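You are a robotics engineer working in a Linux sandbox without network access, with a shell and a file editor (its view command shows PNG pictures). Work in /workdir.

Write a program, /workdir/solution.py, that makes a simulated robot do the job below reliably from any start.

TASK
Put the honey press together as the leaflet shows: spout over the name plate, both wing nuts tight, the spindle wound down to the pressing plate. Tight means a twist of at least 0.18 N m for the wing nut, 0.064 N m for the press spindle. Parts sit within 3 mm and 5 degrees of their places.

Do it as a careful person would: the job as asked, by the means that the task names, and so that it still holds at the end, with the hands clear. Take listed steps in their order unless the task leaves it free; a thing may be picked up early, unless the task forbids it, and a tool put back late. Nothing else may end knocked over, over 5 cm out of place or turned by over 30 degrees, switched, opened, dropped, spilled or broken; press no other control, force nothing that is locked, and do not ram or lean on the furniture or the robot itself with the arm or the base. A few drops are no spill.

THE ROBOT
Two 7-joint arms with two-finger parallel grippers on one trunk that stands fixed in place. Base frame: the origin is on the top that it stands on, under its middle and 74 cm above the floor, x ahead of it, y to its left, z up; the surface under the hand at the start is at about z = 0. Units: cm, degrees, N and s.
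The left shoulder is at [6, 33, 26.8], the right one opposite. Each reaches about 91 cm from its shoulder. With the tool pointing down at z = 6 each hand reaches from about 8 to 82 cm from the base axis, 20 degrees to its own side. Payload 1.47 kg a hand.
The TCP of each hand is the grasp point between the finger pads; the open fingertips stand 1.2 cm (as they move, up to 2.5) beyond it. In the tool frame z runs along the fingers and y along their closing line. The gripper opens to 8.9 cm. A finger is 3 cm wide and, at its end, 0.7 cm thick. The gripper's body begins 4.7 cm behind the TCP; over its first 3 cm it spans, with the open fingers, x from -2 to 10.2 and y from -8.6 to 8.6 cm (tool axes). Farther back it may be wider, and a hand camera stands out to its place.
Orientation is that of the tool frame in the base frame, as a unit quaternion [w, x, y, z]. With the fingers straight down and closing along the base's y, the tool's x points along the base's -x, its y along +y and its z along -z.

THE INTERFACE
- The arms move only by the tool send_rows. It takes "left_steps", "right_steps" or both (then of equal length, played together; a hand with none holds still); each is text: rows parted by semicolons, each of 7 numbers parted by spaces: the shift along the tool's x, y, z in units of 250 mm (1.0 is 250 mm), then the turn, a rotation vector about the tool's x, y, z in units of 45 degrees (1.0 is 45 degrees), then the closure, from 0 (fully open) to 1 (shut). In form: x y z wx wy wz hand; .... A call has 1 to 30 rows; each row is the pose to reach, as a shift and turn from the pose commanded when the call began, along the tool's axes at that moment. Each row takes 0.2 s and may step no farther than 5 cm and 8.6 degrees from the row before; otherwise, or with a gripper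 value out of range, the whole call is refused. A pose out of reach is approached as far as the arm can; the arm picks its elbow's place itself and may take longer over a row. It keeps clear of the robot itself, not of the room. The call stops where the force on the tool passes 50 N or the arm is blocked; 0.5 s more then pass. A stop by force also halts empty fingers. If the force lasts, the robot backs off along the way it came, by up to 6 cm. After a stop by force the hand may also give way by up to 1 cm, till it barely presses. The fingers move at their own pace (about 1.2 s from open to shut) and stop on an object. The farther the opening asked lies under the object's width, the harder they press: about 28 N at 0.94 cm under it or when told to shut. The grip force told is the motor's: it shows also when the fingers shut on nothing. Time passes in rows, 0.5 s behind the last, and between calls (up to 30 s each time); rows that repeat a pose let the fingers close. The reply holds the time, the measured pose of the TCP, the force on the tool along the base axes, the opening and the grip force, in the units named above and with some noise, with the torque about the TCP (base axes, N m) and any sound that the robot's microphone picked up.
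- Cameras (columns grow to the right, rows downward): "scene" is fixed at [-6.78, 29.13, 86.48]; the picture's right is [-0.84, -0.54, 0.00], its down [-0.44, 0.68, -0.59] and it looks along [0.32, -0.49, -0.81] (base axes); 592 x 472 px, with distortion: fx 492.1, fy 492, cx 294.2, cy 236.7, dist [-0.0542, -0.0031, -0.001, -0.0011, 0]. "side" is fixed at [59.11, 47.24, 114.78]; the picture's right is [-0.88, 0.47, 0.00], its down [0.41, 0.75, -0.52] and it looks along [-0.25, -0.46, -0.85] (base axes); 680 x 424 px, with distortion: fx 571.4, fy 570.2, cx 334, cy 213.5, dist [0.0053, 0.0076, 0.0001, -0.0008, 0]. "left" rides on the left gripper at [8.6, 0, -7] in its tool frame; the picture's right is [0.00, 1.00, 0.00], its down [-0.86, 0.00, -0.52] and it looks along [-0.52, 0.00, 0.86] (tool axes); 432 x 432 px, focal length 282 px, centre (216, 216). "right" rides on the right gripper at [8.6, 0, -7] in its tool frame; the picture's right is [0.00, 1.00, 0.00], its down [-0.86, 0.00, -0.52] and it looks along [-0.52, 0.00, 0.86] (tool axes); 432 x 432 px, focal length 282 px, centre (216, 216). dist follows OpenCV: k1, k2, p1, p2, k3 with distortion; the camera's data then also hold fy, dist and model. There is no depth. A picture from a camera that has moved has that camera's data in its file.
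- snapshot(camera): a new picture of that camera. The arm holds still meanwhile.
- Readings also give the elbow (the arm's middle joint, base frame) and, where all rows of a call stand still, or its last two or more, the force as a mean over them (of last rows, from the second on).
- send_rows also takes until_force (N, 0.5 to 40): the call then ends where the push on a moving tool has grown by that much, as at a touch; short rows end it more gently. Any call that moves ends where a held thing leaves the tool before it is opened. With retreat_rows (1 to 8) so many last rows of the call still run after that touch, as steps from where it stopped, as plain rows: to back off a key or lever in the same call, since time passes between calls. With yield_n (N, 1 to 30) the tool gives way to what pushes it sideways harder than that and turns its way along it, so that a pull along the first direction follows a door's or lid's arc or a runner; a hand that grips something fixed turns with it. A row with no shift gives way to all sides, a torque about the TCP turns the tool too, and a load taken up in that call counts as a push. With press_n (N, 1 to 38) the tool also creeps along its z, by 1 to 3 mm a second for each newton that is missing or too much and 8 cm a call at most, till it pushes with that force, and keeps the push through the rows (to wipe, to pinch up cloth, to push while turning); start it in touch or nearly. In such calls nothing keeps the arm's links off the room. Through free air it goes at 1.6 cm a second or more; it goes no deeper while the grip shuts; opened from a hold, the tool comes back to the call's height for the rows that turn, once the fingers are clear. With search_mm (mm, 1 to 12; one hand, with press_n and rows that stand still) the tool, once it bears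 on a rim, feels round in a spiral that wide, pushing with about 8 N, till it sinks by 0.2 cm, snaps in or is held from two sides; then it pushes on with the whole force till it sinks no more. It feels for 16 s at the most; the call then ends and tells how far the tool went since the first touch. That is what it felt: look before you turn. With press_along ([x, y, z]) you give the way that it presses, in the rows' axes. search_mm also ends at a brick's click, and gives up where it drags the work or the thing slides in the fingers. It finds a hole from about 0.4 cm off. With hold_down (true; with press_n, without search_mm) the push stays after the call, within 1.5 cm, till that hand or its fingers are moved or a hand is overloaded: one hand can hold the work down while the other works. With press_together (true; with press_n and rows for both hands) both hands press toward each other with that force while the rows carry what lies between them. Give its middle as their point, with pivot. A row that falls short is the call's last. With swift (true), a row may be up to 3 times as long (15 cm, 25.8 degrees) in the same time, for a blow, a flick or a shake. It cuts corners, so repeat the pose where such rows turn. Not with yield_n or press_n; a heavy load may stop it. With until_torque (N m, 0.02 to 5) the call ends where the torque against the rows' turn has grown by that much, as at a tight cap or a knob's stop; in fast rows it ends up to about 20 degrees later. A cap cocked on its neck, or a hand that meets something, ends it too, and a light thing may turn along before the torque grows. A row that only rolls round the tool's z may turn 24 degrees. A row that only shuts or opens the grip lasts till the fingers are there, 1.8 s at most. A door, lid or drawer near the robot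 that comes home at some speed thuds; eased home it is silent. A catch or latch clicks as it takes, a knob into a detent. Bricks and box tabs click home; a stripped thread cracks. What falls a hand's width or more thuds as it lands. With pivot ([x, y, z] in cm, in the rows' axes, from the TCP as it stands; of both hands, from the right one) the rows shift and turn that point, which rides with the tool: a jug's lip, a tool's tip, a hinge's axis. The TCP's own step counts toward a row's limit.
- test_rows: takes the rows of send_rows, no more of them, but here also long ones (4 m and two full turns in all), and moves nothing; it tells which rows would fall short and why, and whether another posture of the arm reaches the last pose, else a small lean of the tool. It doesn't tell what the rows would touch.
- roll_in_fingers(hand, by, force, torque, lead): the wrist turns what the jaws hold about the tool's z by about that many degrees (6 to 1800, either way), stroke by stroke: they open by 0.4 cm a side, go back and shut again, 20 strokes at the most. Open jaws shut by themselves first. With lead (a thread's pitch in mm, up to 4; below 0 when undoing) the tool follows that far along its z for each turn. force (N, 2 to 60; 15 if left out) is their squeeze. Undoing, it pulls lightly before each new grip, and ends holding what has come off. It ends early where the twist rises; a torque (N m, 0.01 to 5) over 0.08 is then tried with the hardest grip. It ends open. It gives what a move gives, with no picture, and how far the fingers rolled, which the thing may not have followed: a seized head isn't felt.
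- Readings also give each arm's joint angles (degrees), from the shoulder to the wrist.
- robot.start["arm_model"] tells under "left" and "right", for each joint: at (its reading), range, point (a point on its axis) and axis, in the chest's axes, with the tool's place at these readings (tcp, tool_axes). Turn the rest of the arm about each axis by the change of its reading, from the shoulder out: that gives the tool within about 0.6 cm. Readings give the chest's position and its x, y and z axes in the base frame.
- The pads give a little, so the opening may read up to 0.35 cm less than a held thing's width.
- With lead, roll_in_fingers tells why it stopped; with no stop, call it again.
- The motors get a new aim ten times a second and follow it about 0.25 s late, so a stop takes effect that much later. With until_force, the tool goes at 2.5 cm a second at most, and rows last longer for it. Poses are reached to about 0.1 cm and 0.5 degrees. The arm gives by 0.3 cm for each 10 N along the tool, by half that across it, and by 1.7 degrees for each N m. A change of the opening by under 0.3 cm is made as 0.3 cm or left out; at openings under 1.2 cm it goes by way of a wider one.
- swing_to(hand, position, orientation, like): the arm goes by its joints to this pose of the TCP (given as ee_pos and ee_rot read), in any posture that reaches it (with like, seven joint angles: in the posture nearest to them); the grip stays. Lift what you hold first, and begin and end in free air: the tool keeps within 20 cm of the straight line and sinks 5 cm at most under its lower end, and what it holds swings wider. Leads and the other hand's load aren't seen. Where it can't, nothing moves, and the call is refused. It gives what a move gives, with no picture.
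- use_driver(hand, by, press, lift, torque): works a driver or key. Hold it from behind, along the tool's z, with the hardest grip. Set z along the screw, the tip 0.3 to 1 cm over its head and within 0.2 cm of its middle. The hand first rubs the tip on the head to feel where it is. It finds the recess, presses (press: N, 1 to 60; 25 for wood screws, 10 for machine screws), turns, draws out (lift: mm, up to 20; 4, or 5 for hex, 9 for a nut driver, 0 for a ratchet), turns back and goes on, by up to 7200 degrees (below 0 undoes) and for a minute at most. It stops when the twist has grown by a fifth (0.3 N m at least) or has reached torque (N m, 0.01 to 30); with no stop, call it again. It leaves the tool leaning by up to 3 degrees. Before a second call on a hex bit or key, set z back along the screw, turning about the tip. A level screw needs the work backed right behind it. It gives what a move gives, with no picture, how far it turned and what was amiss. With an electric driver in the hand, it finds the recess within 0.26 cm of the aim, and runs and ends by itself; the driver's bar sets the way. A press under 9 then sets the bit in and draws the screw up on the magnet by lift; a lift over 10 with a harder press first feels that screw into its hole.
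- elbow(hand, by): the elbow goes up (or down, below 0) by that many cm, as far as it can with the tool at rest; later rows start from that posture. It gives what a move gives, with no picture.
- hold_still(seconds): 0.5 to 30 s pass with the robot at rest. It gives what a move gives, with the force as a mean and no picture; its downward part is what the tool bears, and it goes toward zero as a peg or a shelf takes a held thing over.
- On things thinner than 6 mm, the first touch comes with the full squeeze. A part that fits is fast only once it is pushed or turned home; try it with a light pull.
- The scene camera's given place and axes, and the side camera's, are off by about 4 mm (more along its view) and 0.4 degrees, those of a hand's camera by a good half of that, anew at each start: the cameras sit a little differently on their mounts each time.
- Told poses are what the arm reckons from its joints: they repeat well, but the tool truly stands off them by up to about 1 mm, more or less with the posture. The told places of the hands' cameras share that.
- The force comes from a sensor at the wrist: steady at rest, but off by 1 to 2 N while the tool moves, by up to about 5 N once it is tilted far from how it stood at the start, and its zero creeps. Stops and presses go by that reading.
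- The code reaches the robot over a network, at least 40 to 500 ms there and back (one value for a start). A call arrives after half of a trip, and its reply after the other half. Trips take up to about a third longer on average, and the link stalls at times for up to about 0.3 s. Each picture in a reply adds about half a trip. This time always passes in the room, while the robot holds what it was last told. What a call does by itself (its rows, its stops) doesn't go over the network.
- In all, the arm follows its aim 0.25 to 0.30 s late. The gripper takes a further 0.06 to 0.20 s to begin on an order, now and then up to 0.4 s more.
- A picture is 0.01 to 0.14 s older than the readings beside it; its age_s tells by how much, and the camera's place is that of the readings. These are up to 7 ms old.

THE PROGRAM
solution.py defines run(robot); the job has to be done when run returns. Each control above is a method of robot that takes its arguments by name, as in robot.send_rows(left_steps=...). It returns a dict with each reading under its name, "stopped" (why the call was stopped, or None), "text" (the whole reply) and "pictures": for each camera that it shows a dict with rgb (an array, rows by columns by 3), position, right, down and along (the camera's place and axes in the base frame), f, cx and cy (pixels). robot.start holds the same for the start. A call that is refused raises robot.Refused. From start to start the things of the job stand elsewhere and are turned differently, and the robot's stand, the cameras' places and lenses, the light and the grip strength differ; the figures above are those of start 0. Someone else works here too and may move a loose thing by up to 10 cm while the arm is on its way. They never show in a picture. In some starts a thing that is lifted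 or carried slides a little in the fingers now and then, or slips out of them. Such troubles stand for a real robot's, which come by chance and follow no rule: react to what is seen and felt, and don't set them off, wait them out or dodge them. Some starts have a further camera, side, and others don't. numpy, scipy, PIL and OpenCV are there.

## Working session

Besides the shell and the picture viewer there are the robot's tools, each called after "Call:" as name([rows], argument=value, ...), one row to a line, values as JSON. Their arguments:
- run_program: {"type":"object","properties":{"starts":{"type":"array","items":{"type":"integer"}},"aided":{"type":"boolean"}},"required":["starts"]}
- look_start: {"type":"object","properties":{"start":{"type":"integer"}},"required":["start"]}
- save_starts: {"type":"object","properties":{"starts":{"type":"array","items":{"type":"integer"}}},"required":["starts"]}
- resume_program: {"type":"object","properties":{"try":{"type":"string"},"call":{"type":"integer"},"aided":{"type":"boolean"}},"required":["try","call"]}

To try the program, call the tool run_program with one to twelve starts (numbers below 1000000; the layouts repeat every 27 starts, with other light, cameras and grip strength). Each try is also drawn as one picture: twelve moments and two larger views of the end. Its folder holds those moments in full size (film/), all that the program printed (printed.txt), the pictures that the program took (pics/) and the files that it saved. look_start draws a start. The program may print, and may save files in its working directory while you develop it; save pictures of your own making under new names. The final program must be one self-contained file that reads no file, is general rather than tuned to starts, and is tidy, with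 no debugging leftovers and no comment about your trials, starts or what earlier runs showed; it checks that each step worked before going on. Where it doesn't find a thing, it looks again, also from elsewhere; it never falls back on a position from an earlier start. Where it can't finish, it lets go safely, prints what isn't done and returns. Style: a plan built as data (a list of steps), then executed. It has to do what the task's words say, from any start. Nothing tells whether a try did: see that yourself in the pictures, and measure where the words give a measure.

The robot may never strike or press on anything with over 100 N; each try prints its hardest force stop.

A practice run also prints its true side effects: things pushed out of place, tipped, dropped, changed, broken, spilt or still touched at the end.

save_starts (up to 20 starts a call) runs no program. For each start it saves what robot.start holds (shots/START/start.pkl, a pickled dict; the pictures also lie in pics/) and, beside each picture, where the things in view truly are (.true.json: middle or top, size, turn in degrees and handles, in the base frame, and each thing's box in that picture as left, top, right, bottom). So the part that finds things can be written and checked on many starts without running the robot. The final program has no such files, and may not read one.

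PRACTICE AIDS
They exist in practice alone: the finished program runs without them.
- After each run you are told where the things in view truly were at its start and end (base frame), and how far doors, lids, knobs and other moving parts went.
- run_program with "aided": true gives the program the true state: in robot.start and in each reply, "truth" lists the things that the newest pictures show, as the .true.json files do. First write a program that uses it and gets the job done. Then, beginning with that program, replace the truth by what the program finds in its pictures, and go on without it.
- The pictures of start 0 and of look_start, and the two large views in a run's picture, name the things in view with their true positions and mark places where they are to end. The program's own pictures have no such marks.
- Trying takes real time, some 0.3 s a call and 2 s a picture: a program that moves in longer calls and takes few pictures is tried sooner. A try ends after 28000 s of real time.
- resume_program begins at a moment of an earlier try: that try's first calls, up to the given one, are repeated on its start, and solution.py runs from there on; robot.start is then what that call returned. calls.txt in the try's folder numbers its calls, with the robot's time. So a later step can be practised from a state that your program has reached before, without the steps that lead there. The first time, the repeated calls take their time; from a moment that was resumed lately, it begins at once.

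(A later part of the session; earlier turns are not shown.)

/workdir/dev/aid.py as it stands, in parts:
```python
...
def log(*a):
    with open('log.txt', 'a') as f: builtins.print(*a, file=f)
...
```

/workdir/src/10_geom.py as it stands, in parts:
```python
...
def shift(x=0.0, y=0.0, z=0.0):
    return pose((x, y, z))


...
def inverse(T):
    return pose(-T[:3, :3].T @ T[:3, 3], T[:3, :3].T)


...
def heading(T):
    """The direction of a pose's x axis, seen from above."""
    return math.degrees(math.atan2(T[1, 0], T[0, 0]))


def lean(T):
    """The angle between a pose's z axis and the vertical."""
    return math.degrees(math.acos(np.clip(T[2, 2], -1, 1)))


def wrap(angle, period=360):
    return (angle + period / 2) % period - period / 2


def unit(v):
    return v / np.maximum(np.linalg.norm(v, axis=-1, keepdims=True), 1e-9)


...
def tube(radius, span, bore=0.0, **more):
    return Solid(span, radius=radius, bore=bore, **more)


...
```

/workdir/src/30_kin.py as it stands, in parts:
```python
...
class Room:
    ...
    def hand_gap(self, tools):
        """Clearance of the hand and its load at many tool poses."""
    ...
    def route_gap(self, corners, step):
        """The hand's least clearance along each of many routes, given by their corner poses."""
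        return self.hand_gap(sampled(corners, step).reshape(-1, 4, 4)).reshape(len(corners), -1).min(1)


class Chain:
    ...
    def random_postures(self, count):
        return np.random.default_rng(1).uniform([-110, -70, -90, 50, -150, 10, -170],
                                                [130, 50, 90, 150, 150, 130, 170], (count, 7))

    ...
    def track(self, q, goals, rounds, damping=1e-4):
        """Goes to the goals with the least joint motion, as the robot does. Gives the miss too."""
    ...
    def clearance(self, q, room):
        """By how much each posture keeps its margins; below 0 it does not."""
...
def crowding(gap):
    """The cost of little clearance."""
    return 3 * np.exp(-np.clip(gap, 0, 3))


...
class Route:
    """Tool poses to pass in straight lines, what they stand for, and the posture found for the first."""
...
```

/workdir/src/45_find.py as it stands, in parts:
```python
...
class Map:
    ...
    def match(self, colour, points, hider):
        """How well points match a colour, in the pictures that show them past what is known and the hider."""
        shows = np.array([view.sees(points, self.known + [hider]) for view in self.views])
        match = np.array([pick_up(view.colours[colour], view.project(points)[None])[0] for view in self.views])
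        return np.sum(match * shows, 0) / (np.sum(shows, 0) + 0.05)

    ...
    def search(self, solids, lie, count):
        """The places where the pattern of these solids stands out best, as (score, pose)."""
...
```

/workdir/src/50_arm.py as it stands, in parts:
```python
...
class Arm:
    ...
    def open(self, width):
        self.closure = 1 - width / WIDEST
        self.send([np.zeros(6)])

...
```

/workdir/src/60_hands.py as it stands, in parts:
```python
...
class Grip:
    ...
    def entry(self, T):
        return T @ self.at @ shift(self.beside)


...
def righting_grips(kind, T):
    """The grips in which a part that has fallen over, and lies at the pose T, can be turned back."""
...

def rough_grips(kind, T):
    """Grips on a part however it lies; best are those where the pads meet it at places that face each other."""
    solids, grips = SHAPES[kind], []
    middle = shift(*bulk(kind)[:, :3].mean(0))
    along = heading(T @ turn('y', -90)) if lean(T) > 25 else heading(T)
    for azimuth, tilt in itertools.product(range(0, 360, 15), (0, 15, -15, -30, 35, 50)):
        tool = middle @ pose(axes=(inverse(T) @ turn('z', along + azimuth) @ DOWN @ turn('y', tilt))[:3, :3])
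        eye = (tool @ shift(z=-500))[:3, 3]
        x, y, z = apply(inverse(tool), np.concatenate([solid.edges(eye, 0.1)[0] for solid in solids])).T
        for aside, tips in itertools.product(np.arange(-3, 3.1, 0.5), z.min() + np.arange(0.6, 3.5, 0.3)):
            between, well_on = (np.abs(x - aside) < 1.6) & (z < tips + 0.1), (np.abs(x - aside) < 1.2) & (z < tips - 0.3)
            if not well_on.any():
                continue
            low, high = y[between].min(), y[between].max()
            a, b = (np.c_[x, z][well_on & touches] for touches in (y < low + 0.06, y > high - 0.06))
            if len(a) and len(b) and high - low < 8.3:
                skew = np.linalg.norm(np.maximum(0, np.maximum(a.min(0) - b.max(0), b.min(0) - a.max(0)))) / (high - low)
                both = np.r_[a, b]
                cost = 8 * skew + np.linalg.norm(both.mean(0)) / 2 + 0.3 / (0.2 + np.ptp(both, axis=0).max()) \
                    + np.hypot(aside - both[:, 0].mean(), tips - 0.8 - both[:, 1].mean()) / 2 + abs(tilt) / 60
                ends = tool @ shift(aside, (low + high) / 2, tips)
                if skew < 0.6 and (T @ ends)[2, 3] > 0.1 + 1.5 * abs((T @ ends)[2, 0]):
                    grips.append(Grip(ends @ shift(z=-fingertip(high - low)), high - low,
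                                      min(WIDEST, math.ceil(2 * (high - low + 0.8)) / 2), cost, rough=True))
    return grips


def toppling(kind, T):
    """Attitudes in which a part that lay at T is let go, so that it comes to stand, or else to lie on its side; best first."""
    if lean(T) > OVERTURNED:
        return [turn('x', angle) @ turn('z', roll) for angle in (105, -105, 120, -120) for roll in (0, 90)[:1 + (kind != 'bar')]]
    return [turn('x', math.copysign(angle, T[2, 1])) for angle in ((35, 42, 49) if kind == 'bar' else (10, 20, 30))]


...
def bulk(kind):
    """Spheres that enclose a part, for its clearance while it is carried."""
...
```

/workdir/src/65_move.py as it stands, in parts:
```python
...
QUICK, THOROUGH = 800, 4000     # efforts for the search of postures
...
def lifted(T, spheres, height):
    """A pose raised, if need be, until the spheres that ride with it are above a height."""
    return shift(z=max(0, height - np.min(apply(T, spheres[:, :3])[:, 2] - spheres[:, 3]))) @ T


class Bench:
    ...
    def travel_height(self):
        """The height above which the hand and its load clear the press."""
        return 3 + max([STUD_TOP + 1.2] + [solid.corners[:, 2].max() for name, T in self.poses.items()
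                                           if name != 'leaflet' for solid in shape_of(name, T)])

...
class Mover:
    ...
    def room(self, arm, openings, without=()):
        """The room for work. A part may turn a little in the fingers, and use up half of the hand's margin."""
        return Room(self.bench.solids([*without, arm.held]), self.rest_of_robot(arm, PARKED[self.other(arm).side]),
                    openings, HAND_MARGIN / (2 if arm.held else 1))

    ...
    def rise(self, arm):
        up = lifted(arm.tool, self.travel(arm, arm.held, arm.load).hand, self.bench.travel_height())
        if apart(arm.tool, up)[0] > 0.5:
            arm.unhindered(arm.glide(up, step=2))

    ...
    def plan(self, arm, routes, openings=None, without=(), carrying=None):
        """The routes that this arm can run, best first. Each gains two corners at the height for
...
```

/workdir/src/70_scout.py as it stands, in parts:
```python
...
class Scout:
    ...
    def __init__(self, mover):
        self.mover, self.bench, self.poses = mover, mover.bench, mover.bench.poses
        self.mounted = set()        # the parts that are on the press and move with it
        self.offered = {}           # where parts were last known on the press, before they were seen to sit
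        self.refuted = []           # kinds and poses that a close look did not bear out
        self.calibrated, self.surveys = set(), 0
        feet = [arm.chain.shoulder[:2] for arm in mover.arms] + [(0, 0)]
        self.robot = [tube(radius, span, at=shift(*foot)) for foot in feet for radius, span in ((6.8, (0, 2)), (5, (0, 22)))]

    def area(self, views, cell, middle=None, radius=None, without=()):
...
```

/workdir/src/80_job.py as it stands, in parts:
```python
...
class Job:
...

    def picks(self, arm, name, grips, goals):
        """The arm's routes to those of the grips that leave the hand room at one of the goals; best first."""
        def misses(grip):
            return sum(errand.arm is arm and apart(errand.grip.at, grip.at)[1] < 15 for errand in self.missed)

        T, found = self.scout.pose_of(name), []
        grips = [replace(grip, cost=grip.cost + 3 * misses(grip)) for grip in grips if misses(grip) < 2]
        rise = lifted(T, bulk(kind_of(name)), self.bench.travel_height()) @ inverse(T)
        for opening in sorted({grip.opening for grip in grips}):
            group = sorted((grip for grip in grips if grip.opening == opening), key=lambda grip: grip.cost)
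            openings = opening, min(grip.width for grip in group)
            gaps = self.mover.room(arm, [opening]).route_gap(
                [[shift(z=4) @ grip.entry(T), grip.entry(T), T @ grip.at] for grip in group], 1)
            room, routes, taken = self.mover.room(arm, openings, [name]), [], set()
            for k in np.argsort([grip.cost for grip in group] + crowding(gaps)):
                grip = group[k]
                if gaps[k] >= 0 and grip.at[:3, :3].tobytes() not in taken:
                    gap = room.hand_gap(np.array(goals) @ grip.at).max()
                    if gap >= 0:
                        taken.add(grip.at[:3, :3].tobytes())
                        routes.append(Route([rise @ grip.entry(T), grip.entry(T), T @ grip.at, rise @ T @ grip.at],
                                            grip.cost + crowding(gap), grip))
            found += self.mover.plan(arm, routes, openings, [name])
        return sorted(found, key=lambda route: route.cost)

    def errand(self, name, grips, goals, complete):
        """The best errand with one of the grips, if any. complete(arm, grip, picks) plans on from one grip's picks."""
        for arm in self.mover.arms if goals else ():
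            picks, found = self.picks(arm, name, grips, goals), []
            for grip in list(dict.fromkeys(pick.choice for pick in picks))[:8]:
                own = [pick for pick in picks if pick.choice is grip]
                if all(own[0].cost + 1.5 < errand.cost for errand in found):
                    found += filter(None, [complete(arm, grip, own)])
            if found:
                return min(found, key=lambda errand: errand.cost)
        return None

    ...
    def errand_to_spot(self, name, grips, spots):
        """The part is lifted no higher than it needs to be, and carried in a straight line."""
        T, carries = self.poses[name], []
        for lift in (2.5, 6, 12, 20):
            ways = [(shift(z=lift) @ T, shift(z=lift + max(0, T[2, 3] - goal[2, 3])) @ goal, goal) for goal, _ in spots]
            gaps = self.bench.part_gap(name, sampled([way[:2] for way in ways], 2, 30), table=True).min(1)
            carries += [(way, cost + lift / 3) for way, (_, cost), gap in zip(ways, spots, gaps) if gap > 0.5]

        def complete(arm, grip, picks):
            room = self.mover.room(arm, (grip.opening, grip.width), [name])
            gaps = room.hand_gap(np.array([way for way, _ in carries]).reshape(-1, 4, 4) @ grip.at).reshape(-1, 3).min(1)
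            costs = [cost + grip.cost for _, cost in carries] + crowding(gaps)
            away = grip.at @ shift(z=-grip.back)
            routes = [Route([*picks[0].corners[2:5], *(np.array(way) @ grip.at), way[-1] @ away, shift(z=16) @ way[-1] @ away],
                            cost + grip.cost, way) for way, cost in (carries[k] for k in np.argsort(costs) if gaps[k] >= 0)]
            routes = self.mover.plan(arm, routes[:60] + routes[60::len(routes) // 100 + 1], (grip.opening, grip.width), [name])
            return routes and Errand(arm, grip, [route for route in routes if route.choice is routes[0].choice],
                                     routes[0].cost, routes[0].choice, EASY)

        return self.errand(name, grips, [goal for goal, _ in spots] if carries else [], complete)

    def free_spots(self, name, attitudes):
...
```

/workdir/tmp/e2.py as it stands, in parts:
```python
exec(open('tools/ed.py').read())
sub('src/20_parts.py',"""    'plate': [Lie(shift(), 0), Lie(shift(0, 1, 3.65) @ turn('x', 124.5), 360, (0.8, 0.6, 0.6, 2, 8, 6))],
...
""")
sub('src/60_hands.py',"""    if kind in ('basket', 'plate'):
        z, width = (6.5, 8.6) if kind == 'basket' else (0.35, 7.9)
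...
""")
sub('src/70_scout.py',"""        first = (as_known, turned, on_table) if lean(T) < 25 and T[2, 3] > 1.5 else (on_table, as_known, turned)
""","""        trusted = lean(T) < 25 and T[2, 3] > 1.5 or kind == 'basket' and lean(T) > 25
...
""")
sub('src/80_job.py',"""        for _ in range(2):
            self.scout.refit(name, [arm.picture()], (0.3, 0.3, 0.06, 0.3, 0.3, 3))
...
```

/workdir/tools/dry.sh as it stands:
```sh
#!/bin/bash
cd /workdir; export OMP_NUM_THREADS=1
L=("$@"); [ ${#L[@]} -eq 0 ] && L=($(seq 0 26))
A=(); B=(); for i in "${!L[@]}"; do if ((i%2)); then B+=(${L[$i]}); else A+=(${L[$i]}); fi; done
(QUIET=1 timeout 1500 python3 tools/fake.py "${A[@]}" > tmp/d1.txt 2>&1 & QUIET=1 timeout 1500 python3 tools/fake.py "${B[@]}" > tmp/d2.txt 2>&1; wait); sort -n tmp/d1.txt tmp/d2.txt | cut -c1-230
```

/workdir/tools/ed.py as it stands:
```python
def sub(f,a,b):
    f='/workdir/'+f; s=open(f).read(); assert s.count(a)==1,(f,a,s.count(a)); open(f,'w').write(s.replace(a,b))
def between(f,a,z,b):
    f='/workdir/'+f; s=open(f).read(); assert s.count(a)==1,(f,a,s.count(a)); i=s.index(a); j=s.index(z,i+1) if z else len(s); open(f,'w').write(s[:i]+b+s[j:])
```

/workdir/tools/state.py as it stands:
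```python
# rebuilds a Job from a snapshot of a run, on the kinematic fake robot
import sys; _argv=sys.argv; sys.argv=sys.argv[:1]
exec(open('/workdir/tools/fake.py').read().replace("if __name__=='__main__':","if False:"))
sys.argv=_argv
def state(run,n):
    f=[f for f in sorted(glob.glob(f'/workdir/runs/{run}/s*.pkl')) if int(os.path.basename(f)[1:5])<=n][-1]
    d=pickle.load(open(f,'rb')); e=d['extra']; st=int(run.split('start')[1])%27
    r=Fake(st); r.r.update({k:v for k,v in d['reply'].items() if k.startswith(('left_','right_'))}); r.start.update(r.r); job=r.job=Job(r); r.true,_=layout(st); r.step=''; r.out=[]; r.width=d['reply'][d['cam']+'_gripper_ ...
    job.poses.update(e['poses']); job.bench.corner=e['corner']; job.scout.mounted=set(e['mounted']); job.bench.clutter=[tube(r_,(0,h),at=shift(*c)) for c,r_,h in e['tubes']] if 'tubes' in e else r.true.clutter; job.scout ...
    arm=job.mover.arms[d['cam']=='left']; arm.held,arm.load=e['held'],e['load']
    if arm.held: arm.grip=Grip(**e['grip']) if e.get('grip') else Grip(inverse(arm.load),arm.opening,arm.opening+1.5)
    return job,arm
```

View /workdir/tmp/m.png

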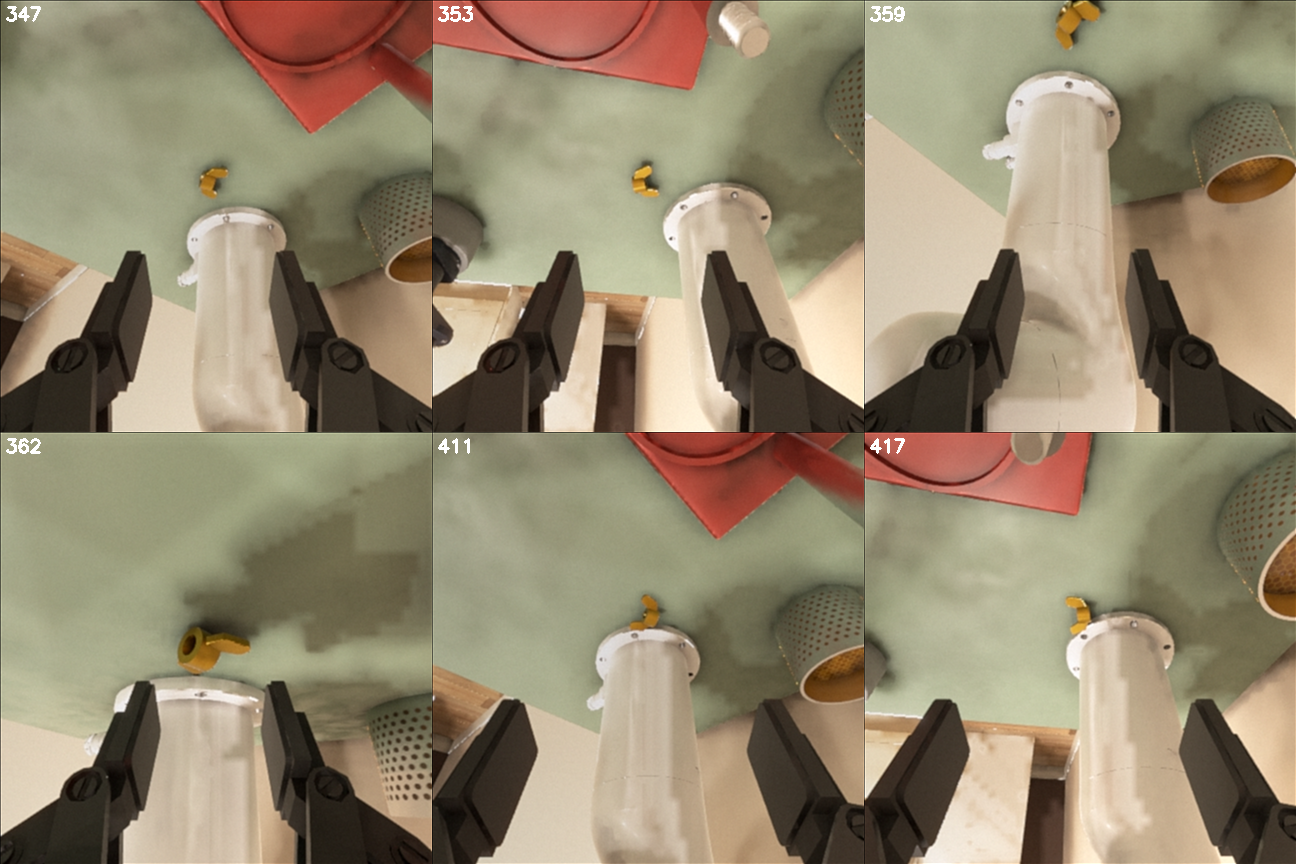

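```bash
cd /workdir && cat > tmp/t7.py <<'E'
exec(open('/workdir/tools/state.py').read())
for n in (353,423):
    job,arm=state('033_start228',n if n==353 else 430)
    if n==353: job.poses['nut 2']=state('033_start228',359)[0].poses['nut 2']
    name='nut 2'; T=job.poses[name]; print(T[:3,3],heading(T),lean(T),{k:v[:2,3].round() for k,v in job.poses.items()})
    print([ (c.at[:2,3].round(),c.radius) for c in job.bench.clutter])
    for label,G in (('right',righting_grips('nut',T)),('rough',rough_grips('nut',T))):
        for a in job.mover.arms:
            tools=np.array([T@g.at for g in G]); room=job.mover.room(a,(max(g.opening for g in G),),[name])
            gap=np.array([job.mover.room(a,(g.opening,),[name]).route_gap([[shift(z=20)@t,t]],2)[0] for g,t in zip(G,tools)])
            gap0=np.array([job.mover.room(a,(g.opening,),[name]).hand_gap(t[None])[0] for g,t in zip(G,tools)])
            ok=np.flatnonzero(gap0>=0); res=[]
            for k in ok[::max(1,len(ok)//60)]:
                g=G[k]; room=job.mover.room(a,(g.opening,),[name])
                q,miss=a.chain.track(a.chain.random_postures(100),np.tile(tools[k],(100,1,1)),30,1e-2); q=wrap(q); c=a.chain.clearance(q,room)-100*miss
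                res.append((round(c.max(),1),round(gap[k],1),round(g.cost,1),round(180-lean(tools[k]))*int(np.sign(tools[k][2,0])or 1),round(heading(tools[k])),round(g.width,1)))
            print(label,a.side,len(G),(gap0>=0).sum(),(gap>=0).sum(),sorted(res)[::-1][:12])
E
python3 tmp/t7.py
```

```text
[ 10.87 -22.38   0.91] 23.012257605004216 90.2787819061151 {'frame': array([ 28., -15.]), 'leaflet': array([ 56., -17.]), 'rest': array([ 41., -18.]), 'basket': array([ 24., -41.]), 'pan': array([16., 18.]), 'plate': array([ 38., -35.]), 'bar': array([27.,  3.]), 'spindle': array([37.,  3.]), 'nut 1': array([ 45., -40.]), 'nut 2': array([ 11., -22.])}
[(array([53., 45.]), 7.100000095367432), (array([60., 42.]), 3.900000047683716), (array([27., 49.]), 3.900000047683716), (array([34., 35.]), 3.578760099411011), (array([41., 49.]), 3.336279821395874), (array([36., 32.]), 3.2575199127197267), (array([35., 39.]), 3.2575199127197267), (array([64., 41.]), 3.100000095367432), (array([15., 49.]), 3.100000095367432)]
right right 14 14 14 [(np.float64(-0.6), np.float64(3.0), np.float64(6.0), 0, 113, 4.0), (np.float64(-0.6), np.float64(3.0), np.float64(0.0), 0, -67, 4.0), (np.float64(-0.7), np.float64(3.3), np.float64(7.4), 0, 113, 4.0), (np.float64(-0.7), np.float64(3.3), np.float64(1.4), 0, -67, 4.0), (np.float64(-1.6), np.float64(3.5), np.float64(1.9), -10, -67, 4.0), (np.float64(-2.2), np.float64(3.1), np.float64(0.3), -10, -67, 4.0), (np.float64(-3.1), np.float64(1.8), np.float64(2.9), -30, -67, 4.0), (np.float64(-3.2), np.float64(2.7), np.float64(2.4), -20, -67, 4.0), (np.float64(-3.2), np.float64(2.1), np.float64(0.7), -20, -67, 4.0), (np.float64(-3.2), np.float64(1.5), np.float64(1.0), -30, -67, 4.0), (np.float64(-3.4), np.float64(3.2), np.float64(3.2), 35, 113, 4.0), (np.float64(-3.5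), np.float64(2.9), np.float64(1.2), 35, 113, 4.0)]
right left 14 0 0 []
rough right 603 599 599 [(np.float64(1.5), np.float64(3.5), np.float64(5.6), -15, 38, np.float64(2.8)), (np.float64(1.5), np.float64(2.7), np.float64(2.0), 50, -82, np.float64(3.9)), (np.float64(1.4), np.float64(3.2), np.float64(2.0), -15, 23, np.float64(2.2)), (np.float64(1.0), np.float64(1.1), np.float64(1.9), -30, 23, np.float64(1.2)), (np.float64(0.9), np.float64(0.9), np.float64(4.2), -30, 53, np.float64(3.2)), (np.float64(0.6), np.float64(3.5), np.float64(3.3), -15, 68, np.float64(3.5)), (np.float64(0.3), np.float64(3.3), np.float64(2.1), 35, -67, np.float64(4.0)), (np.float64(0.3), np.float64(3.3), np.float64(1.5), 35, -52, np.float64(3.9)), (np.float64(0.2), np.float64(3.6), np.float64(2.8), -15, 23, np.float64(2.2)), (np.float64(0.2), np.float64(0.2), np.float64(2.9), 50, -157, np.float64(1.2)), (np.float64(0.1), np.float64(3.3), np.float64(1.4), 0, 113, np.float64(4.0)), (np.float64(0.1), np.float64(2.5), np.float64(2.6), 50, -37, np.float64(3.8))]
rough left 603 84 0 [(np.float64(2.4), np.float64(-4.0), np.float64(2.2), -30, 68, np.float64(3.4)), (np.float64(2.0), np.float64(-5.9), np.float64(1.7), 50, -82, np.float64(3.9)), (np.float64(1.9), np.float64(-4.4), np.float64(2.4), -30, 68, np.float64(3.4)), (np.float64(1.8), np.float64(-5.8), np.float64(2.0), 50, -82, np.float64(3.9)), (np.float64(1.5), np.float64(-5.9), np.float64(2.4), -30, 83, np.float64(3.8)), (np.float64(1.5), np.float64(-6.9), np.float64(2.3), 35, -112, np.float64(3.4)), (np.float64(1.4), np.float64(-5.6), np.float64(2.6), 50, -97, np.float64(3.8)), (np.float64(1.3), np.float64(-7.3), np.float64(2.6), 35, -157, np.float64(2.2)), (np.float64(1.2), np.float64(-6.8), np.float64(1.4), -30, 98, np.float64(3.9)), (np.float64(1.1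), np.float64(-4.2), np.float64(1.9), -30, 23, np.float64(1.2)), (np.float64(1.1), np.float64(-4.8), np.float64(2.0), -30, 23, np.float64(1.2)), (np.float64(1.1), np.float64(-6.0), np.float64(3.3), -30, 53, np.float64(1.6))]
[ 11.86 -28.24   0.79] -160.3602982582193 89.14327721575046 {'frame': array([ 28., -15.]), 'leaflet': array([ 56., -17.]), 'rest': array([ 41., -18.]), 'basket': array([ 24., -41.]), 'pan': array([16., 18.]), 'plate': array([ 38., -35.]), 'bar': array([27.,  3.]), 'spindle': array([37.,  2.]), 'nut 1': array([ 45., -40.]), 'nut 2': array([ 12., -28.])}
[(array([54., 45.]), 7.100000095367432), (array([61., 43.]), 5.415039730072022), (array([27., 49.]), 3.900000047683716), (array([33., 35.]), 3.4999999523162844), (array([60., 49.]), 3.4999999523162844), (array([41., 49.]), 3.336279821395874), (array([36., 33.]), 3.100000095367432), (array([24., 37.]), 3.100000095367432), (array([37., 40.]), 3.100000095367432), (array([31., 49.]), 3.100000095367432)]
right right 3 3 3 [(np.float64(-2.4), np.float64(2.9), np.float64(0.7), -14, 111, 4.0), (np.float64(-2.4), np.float64(2.7), np.float64(6.0), -10, -70, 4.0), (np.float64(-2.4), np.float64(2.7), np.float64(0.0), 10, 110, 4.0)]
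right left 3 0 0 []
rough right 347 345 345 [(np.float64(-0.8), np.float64(1.1), np.float64(3.7), -30, 49, np.float64(3.2)), (np.float64(-0.9), np.float64(1.1), np.float64(2.1), -30, 19, np.float64(1.2)), (np.float64(-1.4), np.float64(3.4), np.float64(5.1), -15, 34, np.float64(2.8)), (np.float64(-1.4), np.float64(2.3), np.float64(2.0), -15, 19, np.float64(2.2)), (np.float64(-1.7), np.float64(2.7), np.float64(2.2), -30, 64, np.float64(3.4)), (np.float64(-1.9), np.float64(3.6), np.float64(3.3), -15, 49, np.float64(3.2)), (np.float64(-2.0), np.float64(3.2), np.float64(3.3), 0, -11, np.float64(3.2)), (np.float64(-2.0), np.float64(1.4), np.float64(4.4), 50, 169, np.float64(1.6)), (np.float64(-2.1), np.float64(2.7), np.float64(3.2), -30, -11, np.float64(1.6)), (np.float64(-2.1), np.float64(0.9), np.float64(4.7), -30, 4, np.float64(2.0)), (np.float64(-2.2), np.float64(3.5), np.float64(4.7), -15, 4, np.float64(2.0)), (np.float64(-2.5), np.float64(3.7), np.float64(2.8), -15, 19, np.float64(2.2))]
rough left 347 14 0 [(np.float64(1.1), np.float64(-6.3), np.float64(3.7), -30, 49, np.float64(3.2)), (np.float64(0.9), np.float64(-4.8), np.float64(2.1), -30, 19, np.float64(1.2)), (np.float64(0.8), np.float64(-5.3), np.float64(2.7), -30, 19, np.float64(2.2)), (np.float64(0.7), np.float64(-4.4), np.float64(1.6), -30, 19, np.float64(1.2)), (np.float64(0.6), np.float64(-6.3), np.float64(2.8), 50, -116, np.float64(3.4)), (np.float64(0.5), np.float64(-7.5), np.float64(1.9), -30, 64, np.float64(3.4)), (np.float64(0.4), np.float64(-6.4), np.float64(2.5), 50, -116, np.float64(3.4)), (np.float64(0.3), np.float64(-5.7), np.float64(3.1), -30, 19, np.float64(2.2)), (np.float64(0.2), np.float64(-5.8), np.float64(2.8), -30, 19, np.float64(2.2)), (np.float64(0.1), np.float64(-7.9), np.float64(2.2), -30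, 64, np.float64(3.4)), (np.float64(0.1), np.float64(-8.1), np.float64(2.1), -30, 64, np.float64(3.4)), (np.float64(-0.1), np.float64(-5.4), np.float64(1.9), -15, 19, np.float64(1.2))]
```

```bash
cd /workdir && cat > tmp/t8.py <<'E'
exec(open('/workdir/tools/state.py').read())
import inspect as I
src=open('src/60_hands.py').read(); a=src.index('def rough_grips'); exec(src[a:src.index('def toppling')].replace('(0, 15, -15, -30, 35, 50)','(-37, 50, 60, 70)'))
job,arm=state('033_start228',430); print(arm.chain.limits)
name='nut 2'; T=job.poses[name]
G=rough_grips('nut',T); a=arm; res={}
for g in sorted(G,key=lambda g:g.cost):
    t=T@g.at; key=(round(180-lean(t))*int(np.sign(t[2,0])),round(heading(t)))
    if key in res: continue
    room=job.mover.room(a,(g.opening,),[name]); gap=room.route_gap([[shift(z=20)@t,t]],2)[0]
    if gap<0: continue
    q,miss=a.chain.track(a.chain.random_postures(300),np.tile(t,(300,1,1)),30,1e-2); q=wrap(q); c=a.chain.clearance(q,room)-100*miss
    res[key]=(round(float(c.max()),1),round(float(gap),1),round(float(g.cost),1),round(float(g.width),1),q[c.argmax()].round())
for k,v in sorted(res.items(),key=lambda kv:-kv[1][0])[:16]: print(k,v)
E
python3 tmp/t8.py
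```

```text
[[-175. -116. -175.   -3. -175.  -95. -175.]
 [ 175.  118.  175.  181.  175.  178.  175.]]
(-37, 19) (-0.7, 0.2, 2.2, 1.2, array([-18., -29.,  56., 173.,  30.,  68., -15.]))
(50, -116) (-1.0, 2.6, 2.5, 3.4, array([-30., -25.,  99., 163.,  21.,  68., 156.]))
(60, -116) (-1.1, 1.0, 2.7, 3.4, array([  33.,   15.,   25.,  156.,  -10.,   71., -175.]))
(60, -101) (-1.3, 1.2, 2.8, 3.4, array([ 75.,  13.,  -4., 157.,  -7.,  70., 178.]))
(-37, 64) (-1.6, 1.1, 2.2, 3.4, array([ 60., -17.,  -3., 175.,  -5.,  59.,  -2.]))
(50, 169) (-2.2, 1.6, 3.8, 1.6, array([  27.,   -4.,  -21.,  170.,   14.,   62., -174.]))
(-37, -11) (-2.3, 0.9, 2.8, 1.6, array([-31., -35.,  57., 179.,  44.,  72., -11.]))
(50, -161) (-3.7, 0.4, 2.7, 2.2, array([  13.,    1.,   15.,  165.,    7.,   64., -177.]))
(60, -11) (-5.0, 1.0, 3.7, 1.6, array([  47., -103.,  115.,  157., -121.,  -81.,  -98.]))
(50, -11) (-5.2, 2.4, 3.0, 1.6, array([-149.,  -52.,  -91.,  175.,  -61.,   95., -153.]))
(-37, 169) (-5.4, 1.1, 3.2, 1.6, array([-107.,  -68., -106.,  177.,  112.,  -78., -112.]))
(50, 4) (-6.0, 2.4, 4.9, 2.0, array([ 90.,  91.,  59., 172., 108., -97.,  80.]))
(-37, -176) (-6.4, 0.9, 4.8, 2.0, array([ -76.,  -40., -110.,  177.,  126.,  -49., -125.]))
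(50, 79) (-6.5, 2.5, 2.4, 3.4, array([ -61., -109., -128.,  180.,  -79.,  140., -110.]))
(60, 64) (-6.5, 1.0, 2.6, 3.4, array([ -48.,  -65., -116.,  177.,  -63.,   96., -126.]))
(60, 79) (-6.5, 1.3, 3.1, 3.4, array([ 20.,  45., -75., 175.,  57.,  91., 147.]))
```

```bash
cd /workdir && cat > tools/gripstats.py <<'E'
import re,glob,sys,collections
S=collections.defaultdict(list)
for f in sorted(glob.glob('/workdir/runs/0[23]*/log.txt')):
    if int(f.split('/')[-2][:3])<22: continue
    name=None
    for l in open(f):
        m=re.search(r"> take \['(.*?)'",l)
        if m: name=m[1][:3]; w=None; continue
        if not name: continue
        m=re.match(r'  #(\d+) t(\d+) (\w+) (\w) .*?p\[(.*?)\].* w([\d.]+) g(\d+)',l)
        if m and w is None and int(m[7])>15: w=float(m[6]); n=int(m[1]); z=float(m[5].split(',')[2])
        if 'left the tool' in l and w is not None: S[name,round(w*2)/2].append('%s#%d+%d'%(f.split('/')[-2].replace('start',''),n,int(m[1])-n)); name=None
        elif 'let_go' in l and w is not None: S[name,round(w*2)/2].append(''); name=None
        elif l.startswith('!'):
            if w is not None: S[name,round(w*2)/2].append('%s#%d:%s'%(f.split('/')[-2].replace('start',''),n,l.split(':')[1][4:22].strip()))
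            name=None
for k in sorted(S): print(k,len(S[k]),sum(map(bool,S[k])),' '.join(x for x in S[k] if x)[:420])
E
python3 tools/gripstats.py
```

```text
('bar', 1.5) 4 0 
('bar', 2.5) 28 7 022_14#182+4 024_23#474+3 033_10#436+2 033_10#501+2 033_216#268+3 033_237#333+3 033_237#724+3
('bar', 3.0) 36 3 024_23#377+5 025_111#487+2 025_111#552+2
('bas', 0.5) 5 0 
('bas', 8.5) 43 2 025_115#215:ething is in the w 032_25#94+3
('nut', 0.0) 1 1 033_2#1162:fingers did not c
('nut', 1.0) 4 0 
('nut', 1.5) 3 0 
('nut', 2.0) 67 5 033_10#894+5 033_10#1028+2 033_216#1115+2 033_237#924+2 033_237#1258+2
('nut', 2.5) 1 0 
('nut', 3.5) 5 2 024_66#99+3 033_228#366+2
('nut', 4.0) 81 6 024_66#861+2 033_2#709+2 033_2#997+2 033_2#1066+3 033_2#1226+3 033_228#718+3
('pan', 0.5) 43 9 024_22#373:right arm has no 024_22#442:right arm has no 024_22#511:right arm has no 024_22#578:right arm has no 024_22#647:right arm has no 024_22#715:right arm has no 024_22#783:right arm has no 024_66#223:pan does not sit 033_216#464+2
('pla', 2.0) 55 6 024_20#269+2 024_66#412+2 025_111#364+6 025_112#568+2 033_2#531+5 033_216#644+2
('spi', 1.0) 14 1 032_17#324+3
('spi', 2.0) 1 0 
('spi', 5.0) 53 4 024_21#940:fingers did not c 024_60#894+2 025_115#892+3 033_10#212+2
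('spi', 5.5) 1 0 
```

```bash
cd /workdir && cat > tmp/t9.py <<'E'
exec(open('/workdir/tools/state.py').read())
for n in (353,430):
    job,arm=state('033_start228',n)
    if n==353: job.poses['nut 2']=state('033_start228',359)[0].poses['nut 2']
    name='nut 2'; T=job.poses[name]; job.mover.effort=THOROUGH
    G=sorted(righting_grips('nut',T)+rough_grips('nut',T),key=lambda g:g.cost); seen=set(); H=[]
    for g in G:
        key=g.at[:3,:3].round(2).tobytes()
        if key not in seen and (g.width<2.3 or g.width>3.85): seen.add(key); H.append(g)
    away=unit(T[:2,3]-[6,-33]); rise=lifted(T,bulk('nut'),job.bench.travel_height())@inverse(T)
    for a in job.mover.arms:
      for label,off in (('0',(0,0)),('5',5*away),('10',10*away),('10y',(0,10)),('15',15*away)):
        out=[]
        for g in H:
            t=T@g.at; top=shift(*off)@rise@t
            r=job.mover.plan(a,[Route([top,t])],(g.opening,g.width),[name])
            if r: out.append('%s(t%d h%d w%.1f c%.1f r%.1f)'%('R' if g.rough else 'S',round(180-lean(t))*np.sign(t[2,0]),heading(t),g.width,g.cost,r[0].cost))
        print(n,a.side,label,len(H),' '.join(out),flush=True)
E
time python3 tmp/t9.py
```

```text
353 right 0 86 R(t-30 h98 w3.9 c1.4 r6.5) R(t-30 h23 w1.2 c1.4 r5.9) R(t50 h-51 w3.9 c1.8 r7.3) R(t50 h-156 w1.2 c2.0 r5.6) R(t50 h-66 w4.0 c2.2 r6.7) R(t-30 h8 w2.0 c4.1 r6.5)
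353 right 5 86 R(t-15 h98 w3.9 c0.9 r11.2) R(t-30 h98 w3.9 c1.4 r6.5) R(t-15 h23 w1.2 c1.4 r8.9) R(t-30 h23 w1.2 c1.4 r6.1) R(t35 h-81 w3.9 c1.5 r3.7) R(t35 h-51 w3.9 c1.5 r7.4) R(t50 h-81 w3.9 c1.7 r2.3) R(t35 h-156 w1.3 c1.7 r5.5) R(t35 h-66 w4.0 c1.9 r6.8) R(t50 h-156 w1.2 c2.0 r5.8) R(t50 h-66 w4.0 c2.2 r3.4) R(t-15 h53 w1.6 c3.1 r9.8) R(t-30 h8 w2.0 c4.1 r6.1) R(t-15 h38 w2.0 c4.3 r8.9) R(t-15 h8 w2.0 c4.6 r8.7) R(t15 h-171 w2.0 c4.6 r8.7)
353 right 10 86 R(t-15 h98 w3.9 c0.9 r9.2) R(t-30 h98 w3.9 c1.4 r4.9) R(t-30 h128 w3.9 c1.4 r8.8) R(t-15 h23 w1.2 c1.4 r8.3) R(t-30 h23 w1.2 c1.4 r5.6) R(t35 h-81 w3.9 c1.5 r3.9) R(t50 h-81 w3.9 c1.7 r1.9) R(t35 h-156 w1.3 c1.7 r4.8) R(t35 h-66 w4.0 c1.9 r7.5) R(t50 h-156 w1.2 c2.0 r4.2) R(t50 h-66 w4.0 c2.2 r3.4) R(t-30 h8 w2.0 c4.1 r5.7) R(t-15 h38 w2.0 c4.3 r9.1) R(t-15 h8 w2.0 c4.6 r8.1) R(t15 h-171 w2.0 c4.6 r8.9)
353 right 10y 86 R(t-15 h98 w3.9 c0.9 r10.3) R(t-30 h98 w3.9 c1.4 r5.0) R(t-30 h128 w3.9 c1.4 r8.7) R(t-15 h23 w1.2 c1.4 r9.4) R(t-30 h23 w1.2 c1.4 r5.8) R(t35 h-81 w3.9 c1.5 r4.1) R(t50 h-81 w3.9 c1.7 r2.0) R(t35 h-156 w1.3 c1.7 r4.7) R(t35 h-66 w4.0 c1.9 r6.7) R(t50 h-156 w1.2 c2.0 r4.4) R(t-30 h8 w2.0 c4.1 r6.3) R(t-15 h8 w2.0 c4.6 r8.2) R(t15 h-171 w2.0 c4.6 r8.5)
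353 right 15 86 R(t-15 h98 w3.9 c0.9 r8.8) R(t-30 h98 w3.9 c1.4 r5.0) R(t-30 h128 w3.9 c1.4 r8.8) R(t-15 h23 w1.2 c1.4 r9.1) R(t-30 h23 w1.2 c1.4 r5.1) R(t35 h-81 w3.9 c1.5 r4.1) R(t50 h-81 w3.9 c1.7 r2.1) R(t35 h-156 w1.3 c1.7 r4.9) R(t50 h-156 w1.2 c2.0 r4.5) R(t50 h-66 w4.0 c2.2 r3.5) R(t-30 h8 w2.0 c4.1 r5.4) R(t-15 h8 w2.0 c4.6 r8.5) R(t15 h-171 w2.0 c4.6 r9.4)
353 left 0 86 
353 left 5 86 
353 left 10 86 R(t-30 h8 w2.0 c4.1 r3.4)
353 left 10y 86 
353 left 15 86 R(t-30 h98 w3.9 c1.4 r4.9) R(t-30 h23 w1.2 c1.4 r2.8) R(t50 h-156 w1.2 c2.0 r4.3) R(t-30 h8 w2.0 c4.1 r3.3)
430 right 0 45 
430 right 5 45 
430 right 10 45 
430 right 10y 45 
430 right 15 45 
430 left 0 45 
430 left 5 45 
430 left 10 45 
430 left 10y 45 
430 left 15 45 
real	0m39.966s
user	0m40.079s
sys	0m0.064s
```

```bash
cd /workdir && cat > tmp/e3.py <<'E'
exec(open('tools/ed.py').read())
f='src/80_job.py'
sub(f,'''    def picks(self, arm, name, grips, goals):
        """The arm's routes to those of the grips that leave the hand room at one of the goals; best first."""
''','''    def picks(self, arm, name, grips, goals, slants):
        """The arm's routes to those of the grips that leave the hand room at one of the goals; best first.

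        The slants are the sideways offsets from which the hand may come down.
        """
''')
sub(f,'''                        routes.append(Route([rise @ grip.entry(T), grip.entry(T), T @ grip.at, rise @ T @ grip.at],
                                            grip.cost + crowding(gap), grip))
''','''                        routes += [Route([top @ grip.entry(T), grip.entry(T), T @ grip.at, top @ T @ grip.at],
                                         grip.cost + crowding(gap) + rank / 2, grip)
                                   for rank, top in enumerate(shift(*slant) @ rise for slant in slants)]
''')
sub(f,"def errand(self, name, grips, goals, complete):","def errand(self, name, grips, goals, complete, slants=((0, 0),)):")
sub(f,"picks, found = self.picks(arm, name, grips, goals), []","picks, found = self.picks(arm, name, grips, goals, slants), []")
sub(f,'''        return self.errand(name, grips, [goal for goal, _ in spots] if carries else [], complete)
''','''        outward = min((T[:2, 3] - foot for foot in self.scout.feet), key=np.linalg.norm)
        slants = [(0, 0), 8 * unit(outward)] if np.linalg.norm(outward) < 18 else [(0, 0)]
        return self.errand(name, grips, [goal for goal, _ in spots] if carries else [], complete, slants)
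''')
sub('src/70_scout.py','''        feet = [arm.chain.shoulder[:2] for arm in mover.arms] + [(0, 0)]
        self.robot = [tube(radius, span, at=shift(*foot)) for foot in feet for radius, span in ((6.8, (0, 2)), (5, (0, 22)))]
''','''        self.feet = [arm.chain.shoulder[:2] for arm in mover.arms] + [(0, 0)]
        self.robot = [tube(radius, span, at=shift(*foot)) for foot in self.feet for radius, span in ((6.8, (0, 2)), (5, (0, 22)))]
''')
sub('src/60_hands.py',"tips - 0.8 - both[:, 1].mean()) / 2 + abs(tilt) / 60\n","tips - 0.8 - both[:, 1].mean()) / 2 \\\n                    + abs(tilt) / 60 + 3 * math.sin(math.radians(2 * azimuth)) ** 2\n")
E
python3 tmp/e3.py; grep -n "def shift" -A3 src/10_geom.py; time tools/dry.sh 12 10 13 15 19 2 5 14
```

```text
35:def shift(x=0.0, y=0.0, z=0.0):
36-    return pose((x, y, z))
37-
38-
2 68s calls 440 swings 67 gap 1.3( the barr393) c9+3 n1R35 >20/4cm/up2 c7+3 n2R35 >30/1cm/up2 | c4+0 pnR0 c7+8 btR14(w0.5) >0/3cm/up2 c8+0 btR14 c4+0 peR15 c2+0 brR0 c2+0 n1R0 c2+0 n2R0 c5+0 seR29
5 46s calls 438 swings 50 gap 1.8(he postsr208) c16+12 n2R0(w1.5) >89/10cm/up6 | c3+0 pnR0 c6+0 btR14 c1+0 peR0 c3+0 brR0 c6+0 n1R15 c7+5 n2R11 >30/11cm/up2 c3+0 n2R0 c6+4 seR14(w1.1) >75/7cm/up2 c4+0 seR29
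10 87s calls 435 swings 48 gap 1.2(hin reachr68) c22+10 n2R29 >91/41cm/up20 | c5+0 pnR0 c8+0 btR14 c3+0 peR0 c3+0 brR0 c7+5 n1R0 >30/9cm/up2 c3+0 n1R0 c4+5 n2R9 >30/6cm/up2 c2+0 n2R0 c1+0 seR1
12 77s calls 469 swings 68 gap 0.8(wing nutr248) c16+12 n2R29(w3.9) >89/40cm/up2 | c4+0 pnR14 c7+0 btR14 c2+0 peR0 c4+0 brR0 c16+15 n1R0 >89/9cm/up2 c10+5 n1R11 >30/8cm/up2 c4+0 n1R14 c6+5 n2R10 >30/2cm/up2 c2+0 n2R0 c4+0 seR0
13 52s calls 458 swings 50 gap 1.5(he postsr231) c18+12 n1R29(w2.2) >90/17cm/up2 c13+13 n2R0 >90/5cm/up2 | c4+0 pnR15 c8+0 btR14 c3+0 peR0 c3+0 brR0 c7+5 n1R11 >30/13cm/up2 c5+0 n1R14 c7+5 n2R11 >30/13cm/up2 c3+0 n2R0 c1+0 seR0
14 49s calls 437 swings 49 gap 1.0(ame plater78) | c8+0 pnR14 c11+0 btR14 c3+0 peR0 c2+0 brR0 c6+9 n1R15(w1.2) >90/16cm/up2 c5+5 n1R11 >30/1cm/up2 c3+0 n1R0 c6+5 n2R10 >30/7cm/up2 c3+0 n2R0 c1+0 seR1
15 113s calls 438 swings 51 gap 3.1(wing nutr318) c11+12 n1R14 >90/28cm/up6 | c5+0 pnR14 c7+0 btR15 c2+0 peR0 c2+0 brR0 c4+5 n1R11 >30/1cm/up2 c3+0 n1R0 c6+5 n2R10 >30/9cm/up2 c2+0 n2R0 c1+0 seR0
19 30s calls 380 swings 23 gap 2.5(he postsr206) c16+2 n2R49 >20/26cm/up6 | c8+0 pnR14 c7+0 btR14 c2+0 peR0 c2+0 brR0 c7+0 n1R15 c2+0 n2R0 c1+0 seR0
real	5m18.245s
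user	8m36.934s
sys	0m2.802s
```

```bash
cd /workdir && for s in 25 10; do grep -n -B12 "^!!!* take: something is in the way" runs/033_start$s/log.txt | grep -v hold_still | head -24 | cut -c1-210; done; grep -n -B14 "^!!!* take: the fingers did not" runs/033_start2/log.txt | grep -v hold_still | cut -c1-200
```

```text
192-  #172 t258 send_rows r  p[45.5, -31.04, 21.39] F[-0.1, 0.2, 0.0] T[-0.01, -0.02, -0.01] w2.00 g0    
193-  #173 t259 send_rows r  p[44.67, -28.78, 23.98] F[0.4, -0.3, -0.2] T[-0.03, 0.02, -0.05] w2.00 g0    
194-  #174 t260 send_rows r  p[44.69, -28.76, 23.94] F[0.3, 0.0, -0.2] T[-0.02, -0.01, -0.05] w2.00 g0    
196-  #177 t267 send_rows r {'until_force': 6} p[44.62, -28.78, 9.85] F[0.3, 0.3, 0.0] T[-0.04, 0.03, -0.06] w2.00 g0    
198-    refit spindle [ 43.33 -25.62   0.4 ] h27.4 l67.9 r11 sup 0.46 n184 d[ 0.01  0.02  0.05 -0.39 -0.02 -0.06] err[0.82 7.42 0.02] dh61.4
199-  #180 t269 send_rows r {'until_force': 6} p[44.64, -28.82, 10.01] F[0.3, 0.3, 0.0] T[-0.05, 0.02, -0.07] w2.00 g0    
200-  #181 t270 send_rows r  p[44.63, -28.8, 9.99] F[0.5, 0.2, 0.0] T[-0.03, 0.03, -0.08] w2.00 g0    
201-  #182 t271 send_rows r  p[44.69, -28.87, 9.99] F[0.3, 0.4, 0.0] T[-0.06, 0.02, -0.07] w2.00 g0    
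202-  #183 t272 send_rows r  p[44.72, -28.75, 10.01] F[0.5, 0.2, -0.3] T[-0.05, 0.03, -0.07] w2.00 g0    
203-  #184 t274 send_rows r {'until_force': 6} p[44.65, -28.81, 6.54] F[0.5, 0.3, -0.1] T[-0.06, 0.03, -0.07] w2.00 g0  STOP stopped in row 5 (right hand): the force on the tool changed by as much as   q[14.7, 
204:!!! take: something is in the way of the right hand
--
276->>> take ['spindle']
277-  #244 t370 send_rows r  p[45.61, -31.74, 21.36] F[0.0, 0.2, -0.1] T[-0.03, -0.01, -0.01] w2.03 g0    
278-  #245 t372 send_rows r  p[44.28, -28.58, 23.73] F[0.4, 0.5, -0.6] T[-0.14, -0.04, -0.1] w2.03 g0    
279-  #246 t372 send_rows r  p[44.29, -28.58, 23.75] F[0.3, 0.4, -0.6] T[-0.12, -0.05, -0.09] w2.03 g0    
281-    refit spindle [ 42.99 -25.72   0.28] h30.2 l67.5 r12 sup 0.46 n67 d[-0.04 -0.05  0.04 -0.23  0.37  0.02] err[ 0.31  7.57 -0.07] dh58.2
282-  #249 t380 send_rows r {'until_force': 6} p[44.39, -28.65, 9.78] F[0.2, 0.3, -0.5] T[-0.1, -0.05, -0.07] w2.03 g0    
284-    refit spindle [ 43.05 -25.75   0.38] h29.5 l68.6 r12 sup 0.44 n106 d[ 0.06  0.05  0.08  0.87 -0.77 -0.05] err[0.37 7.54 0.03] dh57.5
285-  #252 t382 send_rows r {'until_force': 6} p[44.5, -28.7, 9.83] F[0.4, 0.0, -0.6] T[-0.09, -0.03, -0.09] w2.03 g0    
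286-  #253 t383 send_rows r  p[44.43, -28.7, 9.78] F[0.3, 0.1, -0.7] T[-0.1, -0.04, -0.07] w2.03 g0    
287-  #254 t385 send_rows r {'until_force': 6} p[44.47, -28.68, 5.57] F[0.0, 0.3, -0.5] T[-0.08, -0.05, -0.04] w2.03 g0  STOP stopped in row 6 (right hand): the force on the tool changed by as much as   q[19.3,
288:!!! take: something is in the way of the right hand
--
369->> run_errand ['spindle']
370->>> take ['spindle']
371-  #322 t485 send_rows r  p[48.41, 14.58, 22.19] F[0.7, 0.6, -0.6] T[-0.07, 0.12, 0.0] w6.05 g0    
372-  #323 t487 send_rows r  p[48.68, 14.01, 24.21] F[0.4, -0.4, -0.3] T[0.04, 0.0, -0.02] w6.05 g0    
373-  #324 t488 send_rows r  p[48.64, 14.06, 24.21] F[0.3, -0.3, -0.4] T[0.03, -0.01, -0.02] w6.05 g0    
375-  #327 t496 send_rows r {'until_force': 6} p[48.66, 14.09, 8.71] F[0.3, -0.5, -0.4] T[0.05, 0.0, -0.01] w6.05 g0    
377-    refit spindle [45.84 20.15  0.32] h30.2 l73.7 r7 sup 0.38 n228 d[ 0.03 -0.07  0.06 -0.02  0.14  0.39] err[-0.4  -0.27 -0.19] dh8.2
378-  #330 t498 send_rows r {'until_force': 6} p[48.69, 14.0, 8.71] F[0.2, -0.3, 0.0] T[0.05, 0.01, -0.01] w6.05 g0    
379-  #331 t499 send_rows r  p[48.7, 14.01, 8.75] F[0.3, -0.3, -0.2] T[0.04, 0.0, -0.01] w6.05 g0    
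380-  #332 t500 send_rows r {'until_force': 6} p[48.77, 14.06, 7.95] F[0.4, -1.4, 1.4] T[0.25, 0.12, 0.04] w6.05 g0  STOP stopped in row 2 (right hand): the force on the tool changed by as much as   q[61.9, 47.
381:!!! take: something is in the way of the right hand
1380->>> take ['nut 2']
1381-  #1151 t1830 send_rows r  p[41.79, -28.85, 22.52] F[-0.2, 0.9, -0.4] T[-0.13, -0.05, -0.01] w5.20 g0    
1382-  #1152 t1832 send_rows r  p[41.69, -28.07, 23.01] F[-0.2, 0.7, -0.3] T[-0.11, -0.03, 0.07] w5.20 g0    
1383-  #1153 t1833 send_rows r  p[41.69, -28.06, 23.0] F[-0.3, 0.6, -0.4] T[-0.11, -0.03, 0.07] w5.20 g0    
1385-    refit nut 2 [ 40.8  -30.25   1.  ] h152.3 l95.5 r-0 sup 0.40 n57 d[-0.19 -0.    0.3  -0.   -0.91  0.  ] err[ 0.2   0.06 -0.43] dh-1.7
1386-  #1156 t1842 send_rows r {'until_force': 6} p[42.01, -27.84, 5.49] F[-0.3, 0.8, -0.4] T[-0.13, -0.02, 0.08] w5.20 g0    
1388-    refit nut 2 [ 40.63 -30.15   1.01] h153.5 l95.4 r-0 sup 0.33 n79 d[ 0.2   0.01  0.01 -0.03  1.26  0.01] err[ 0.02  0.16 -0.42] dh-0.5
1389-  #1159 t1844 send_rows r {'until_force': 6} p[41.86, -27.73, 5.5] F[-0.5, 0.7, -0.5] T[-0.13, -0.04, 0.1] w5.20 g0    
1390-  #1160 t1845 send_rows r  p[41.86, -27.72, 5.5] F[-0.4, 0.8, -0.5] T[-0.13, -0.03, 0.09] w5.20 g0    
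1391-  #1161 t1846 send_rows r {'until_force': 6} p[41.81, -27.76, 2.65] F[-0.2, 0.3, 0.3] T[-0.17, -0.05, 0.08] w5.20 g0    
1392-  #1162 t1848 send_rows r  p[41.87, -27.68, 2.73] F[-0.1, 2.2, 5.2] T[-0.17, 0.01, 0.08] w0.00 g21    
1394:!!! take: the fingers did not close on the nut
```

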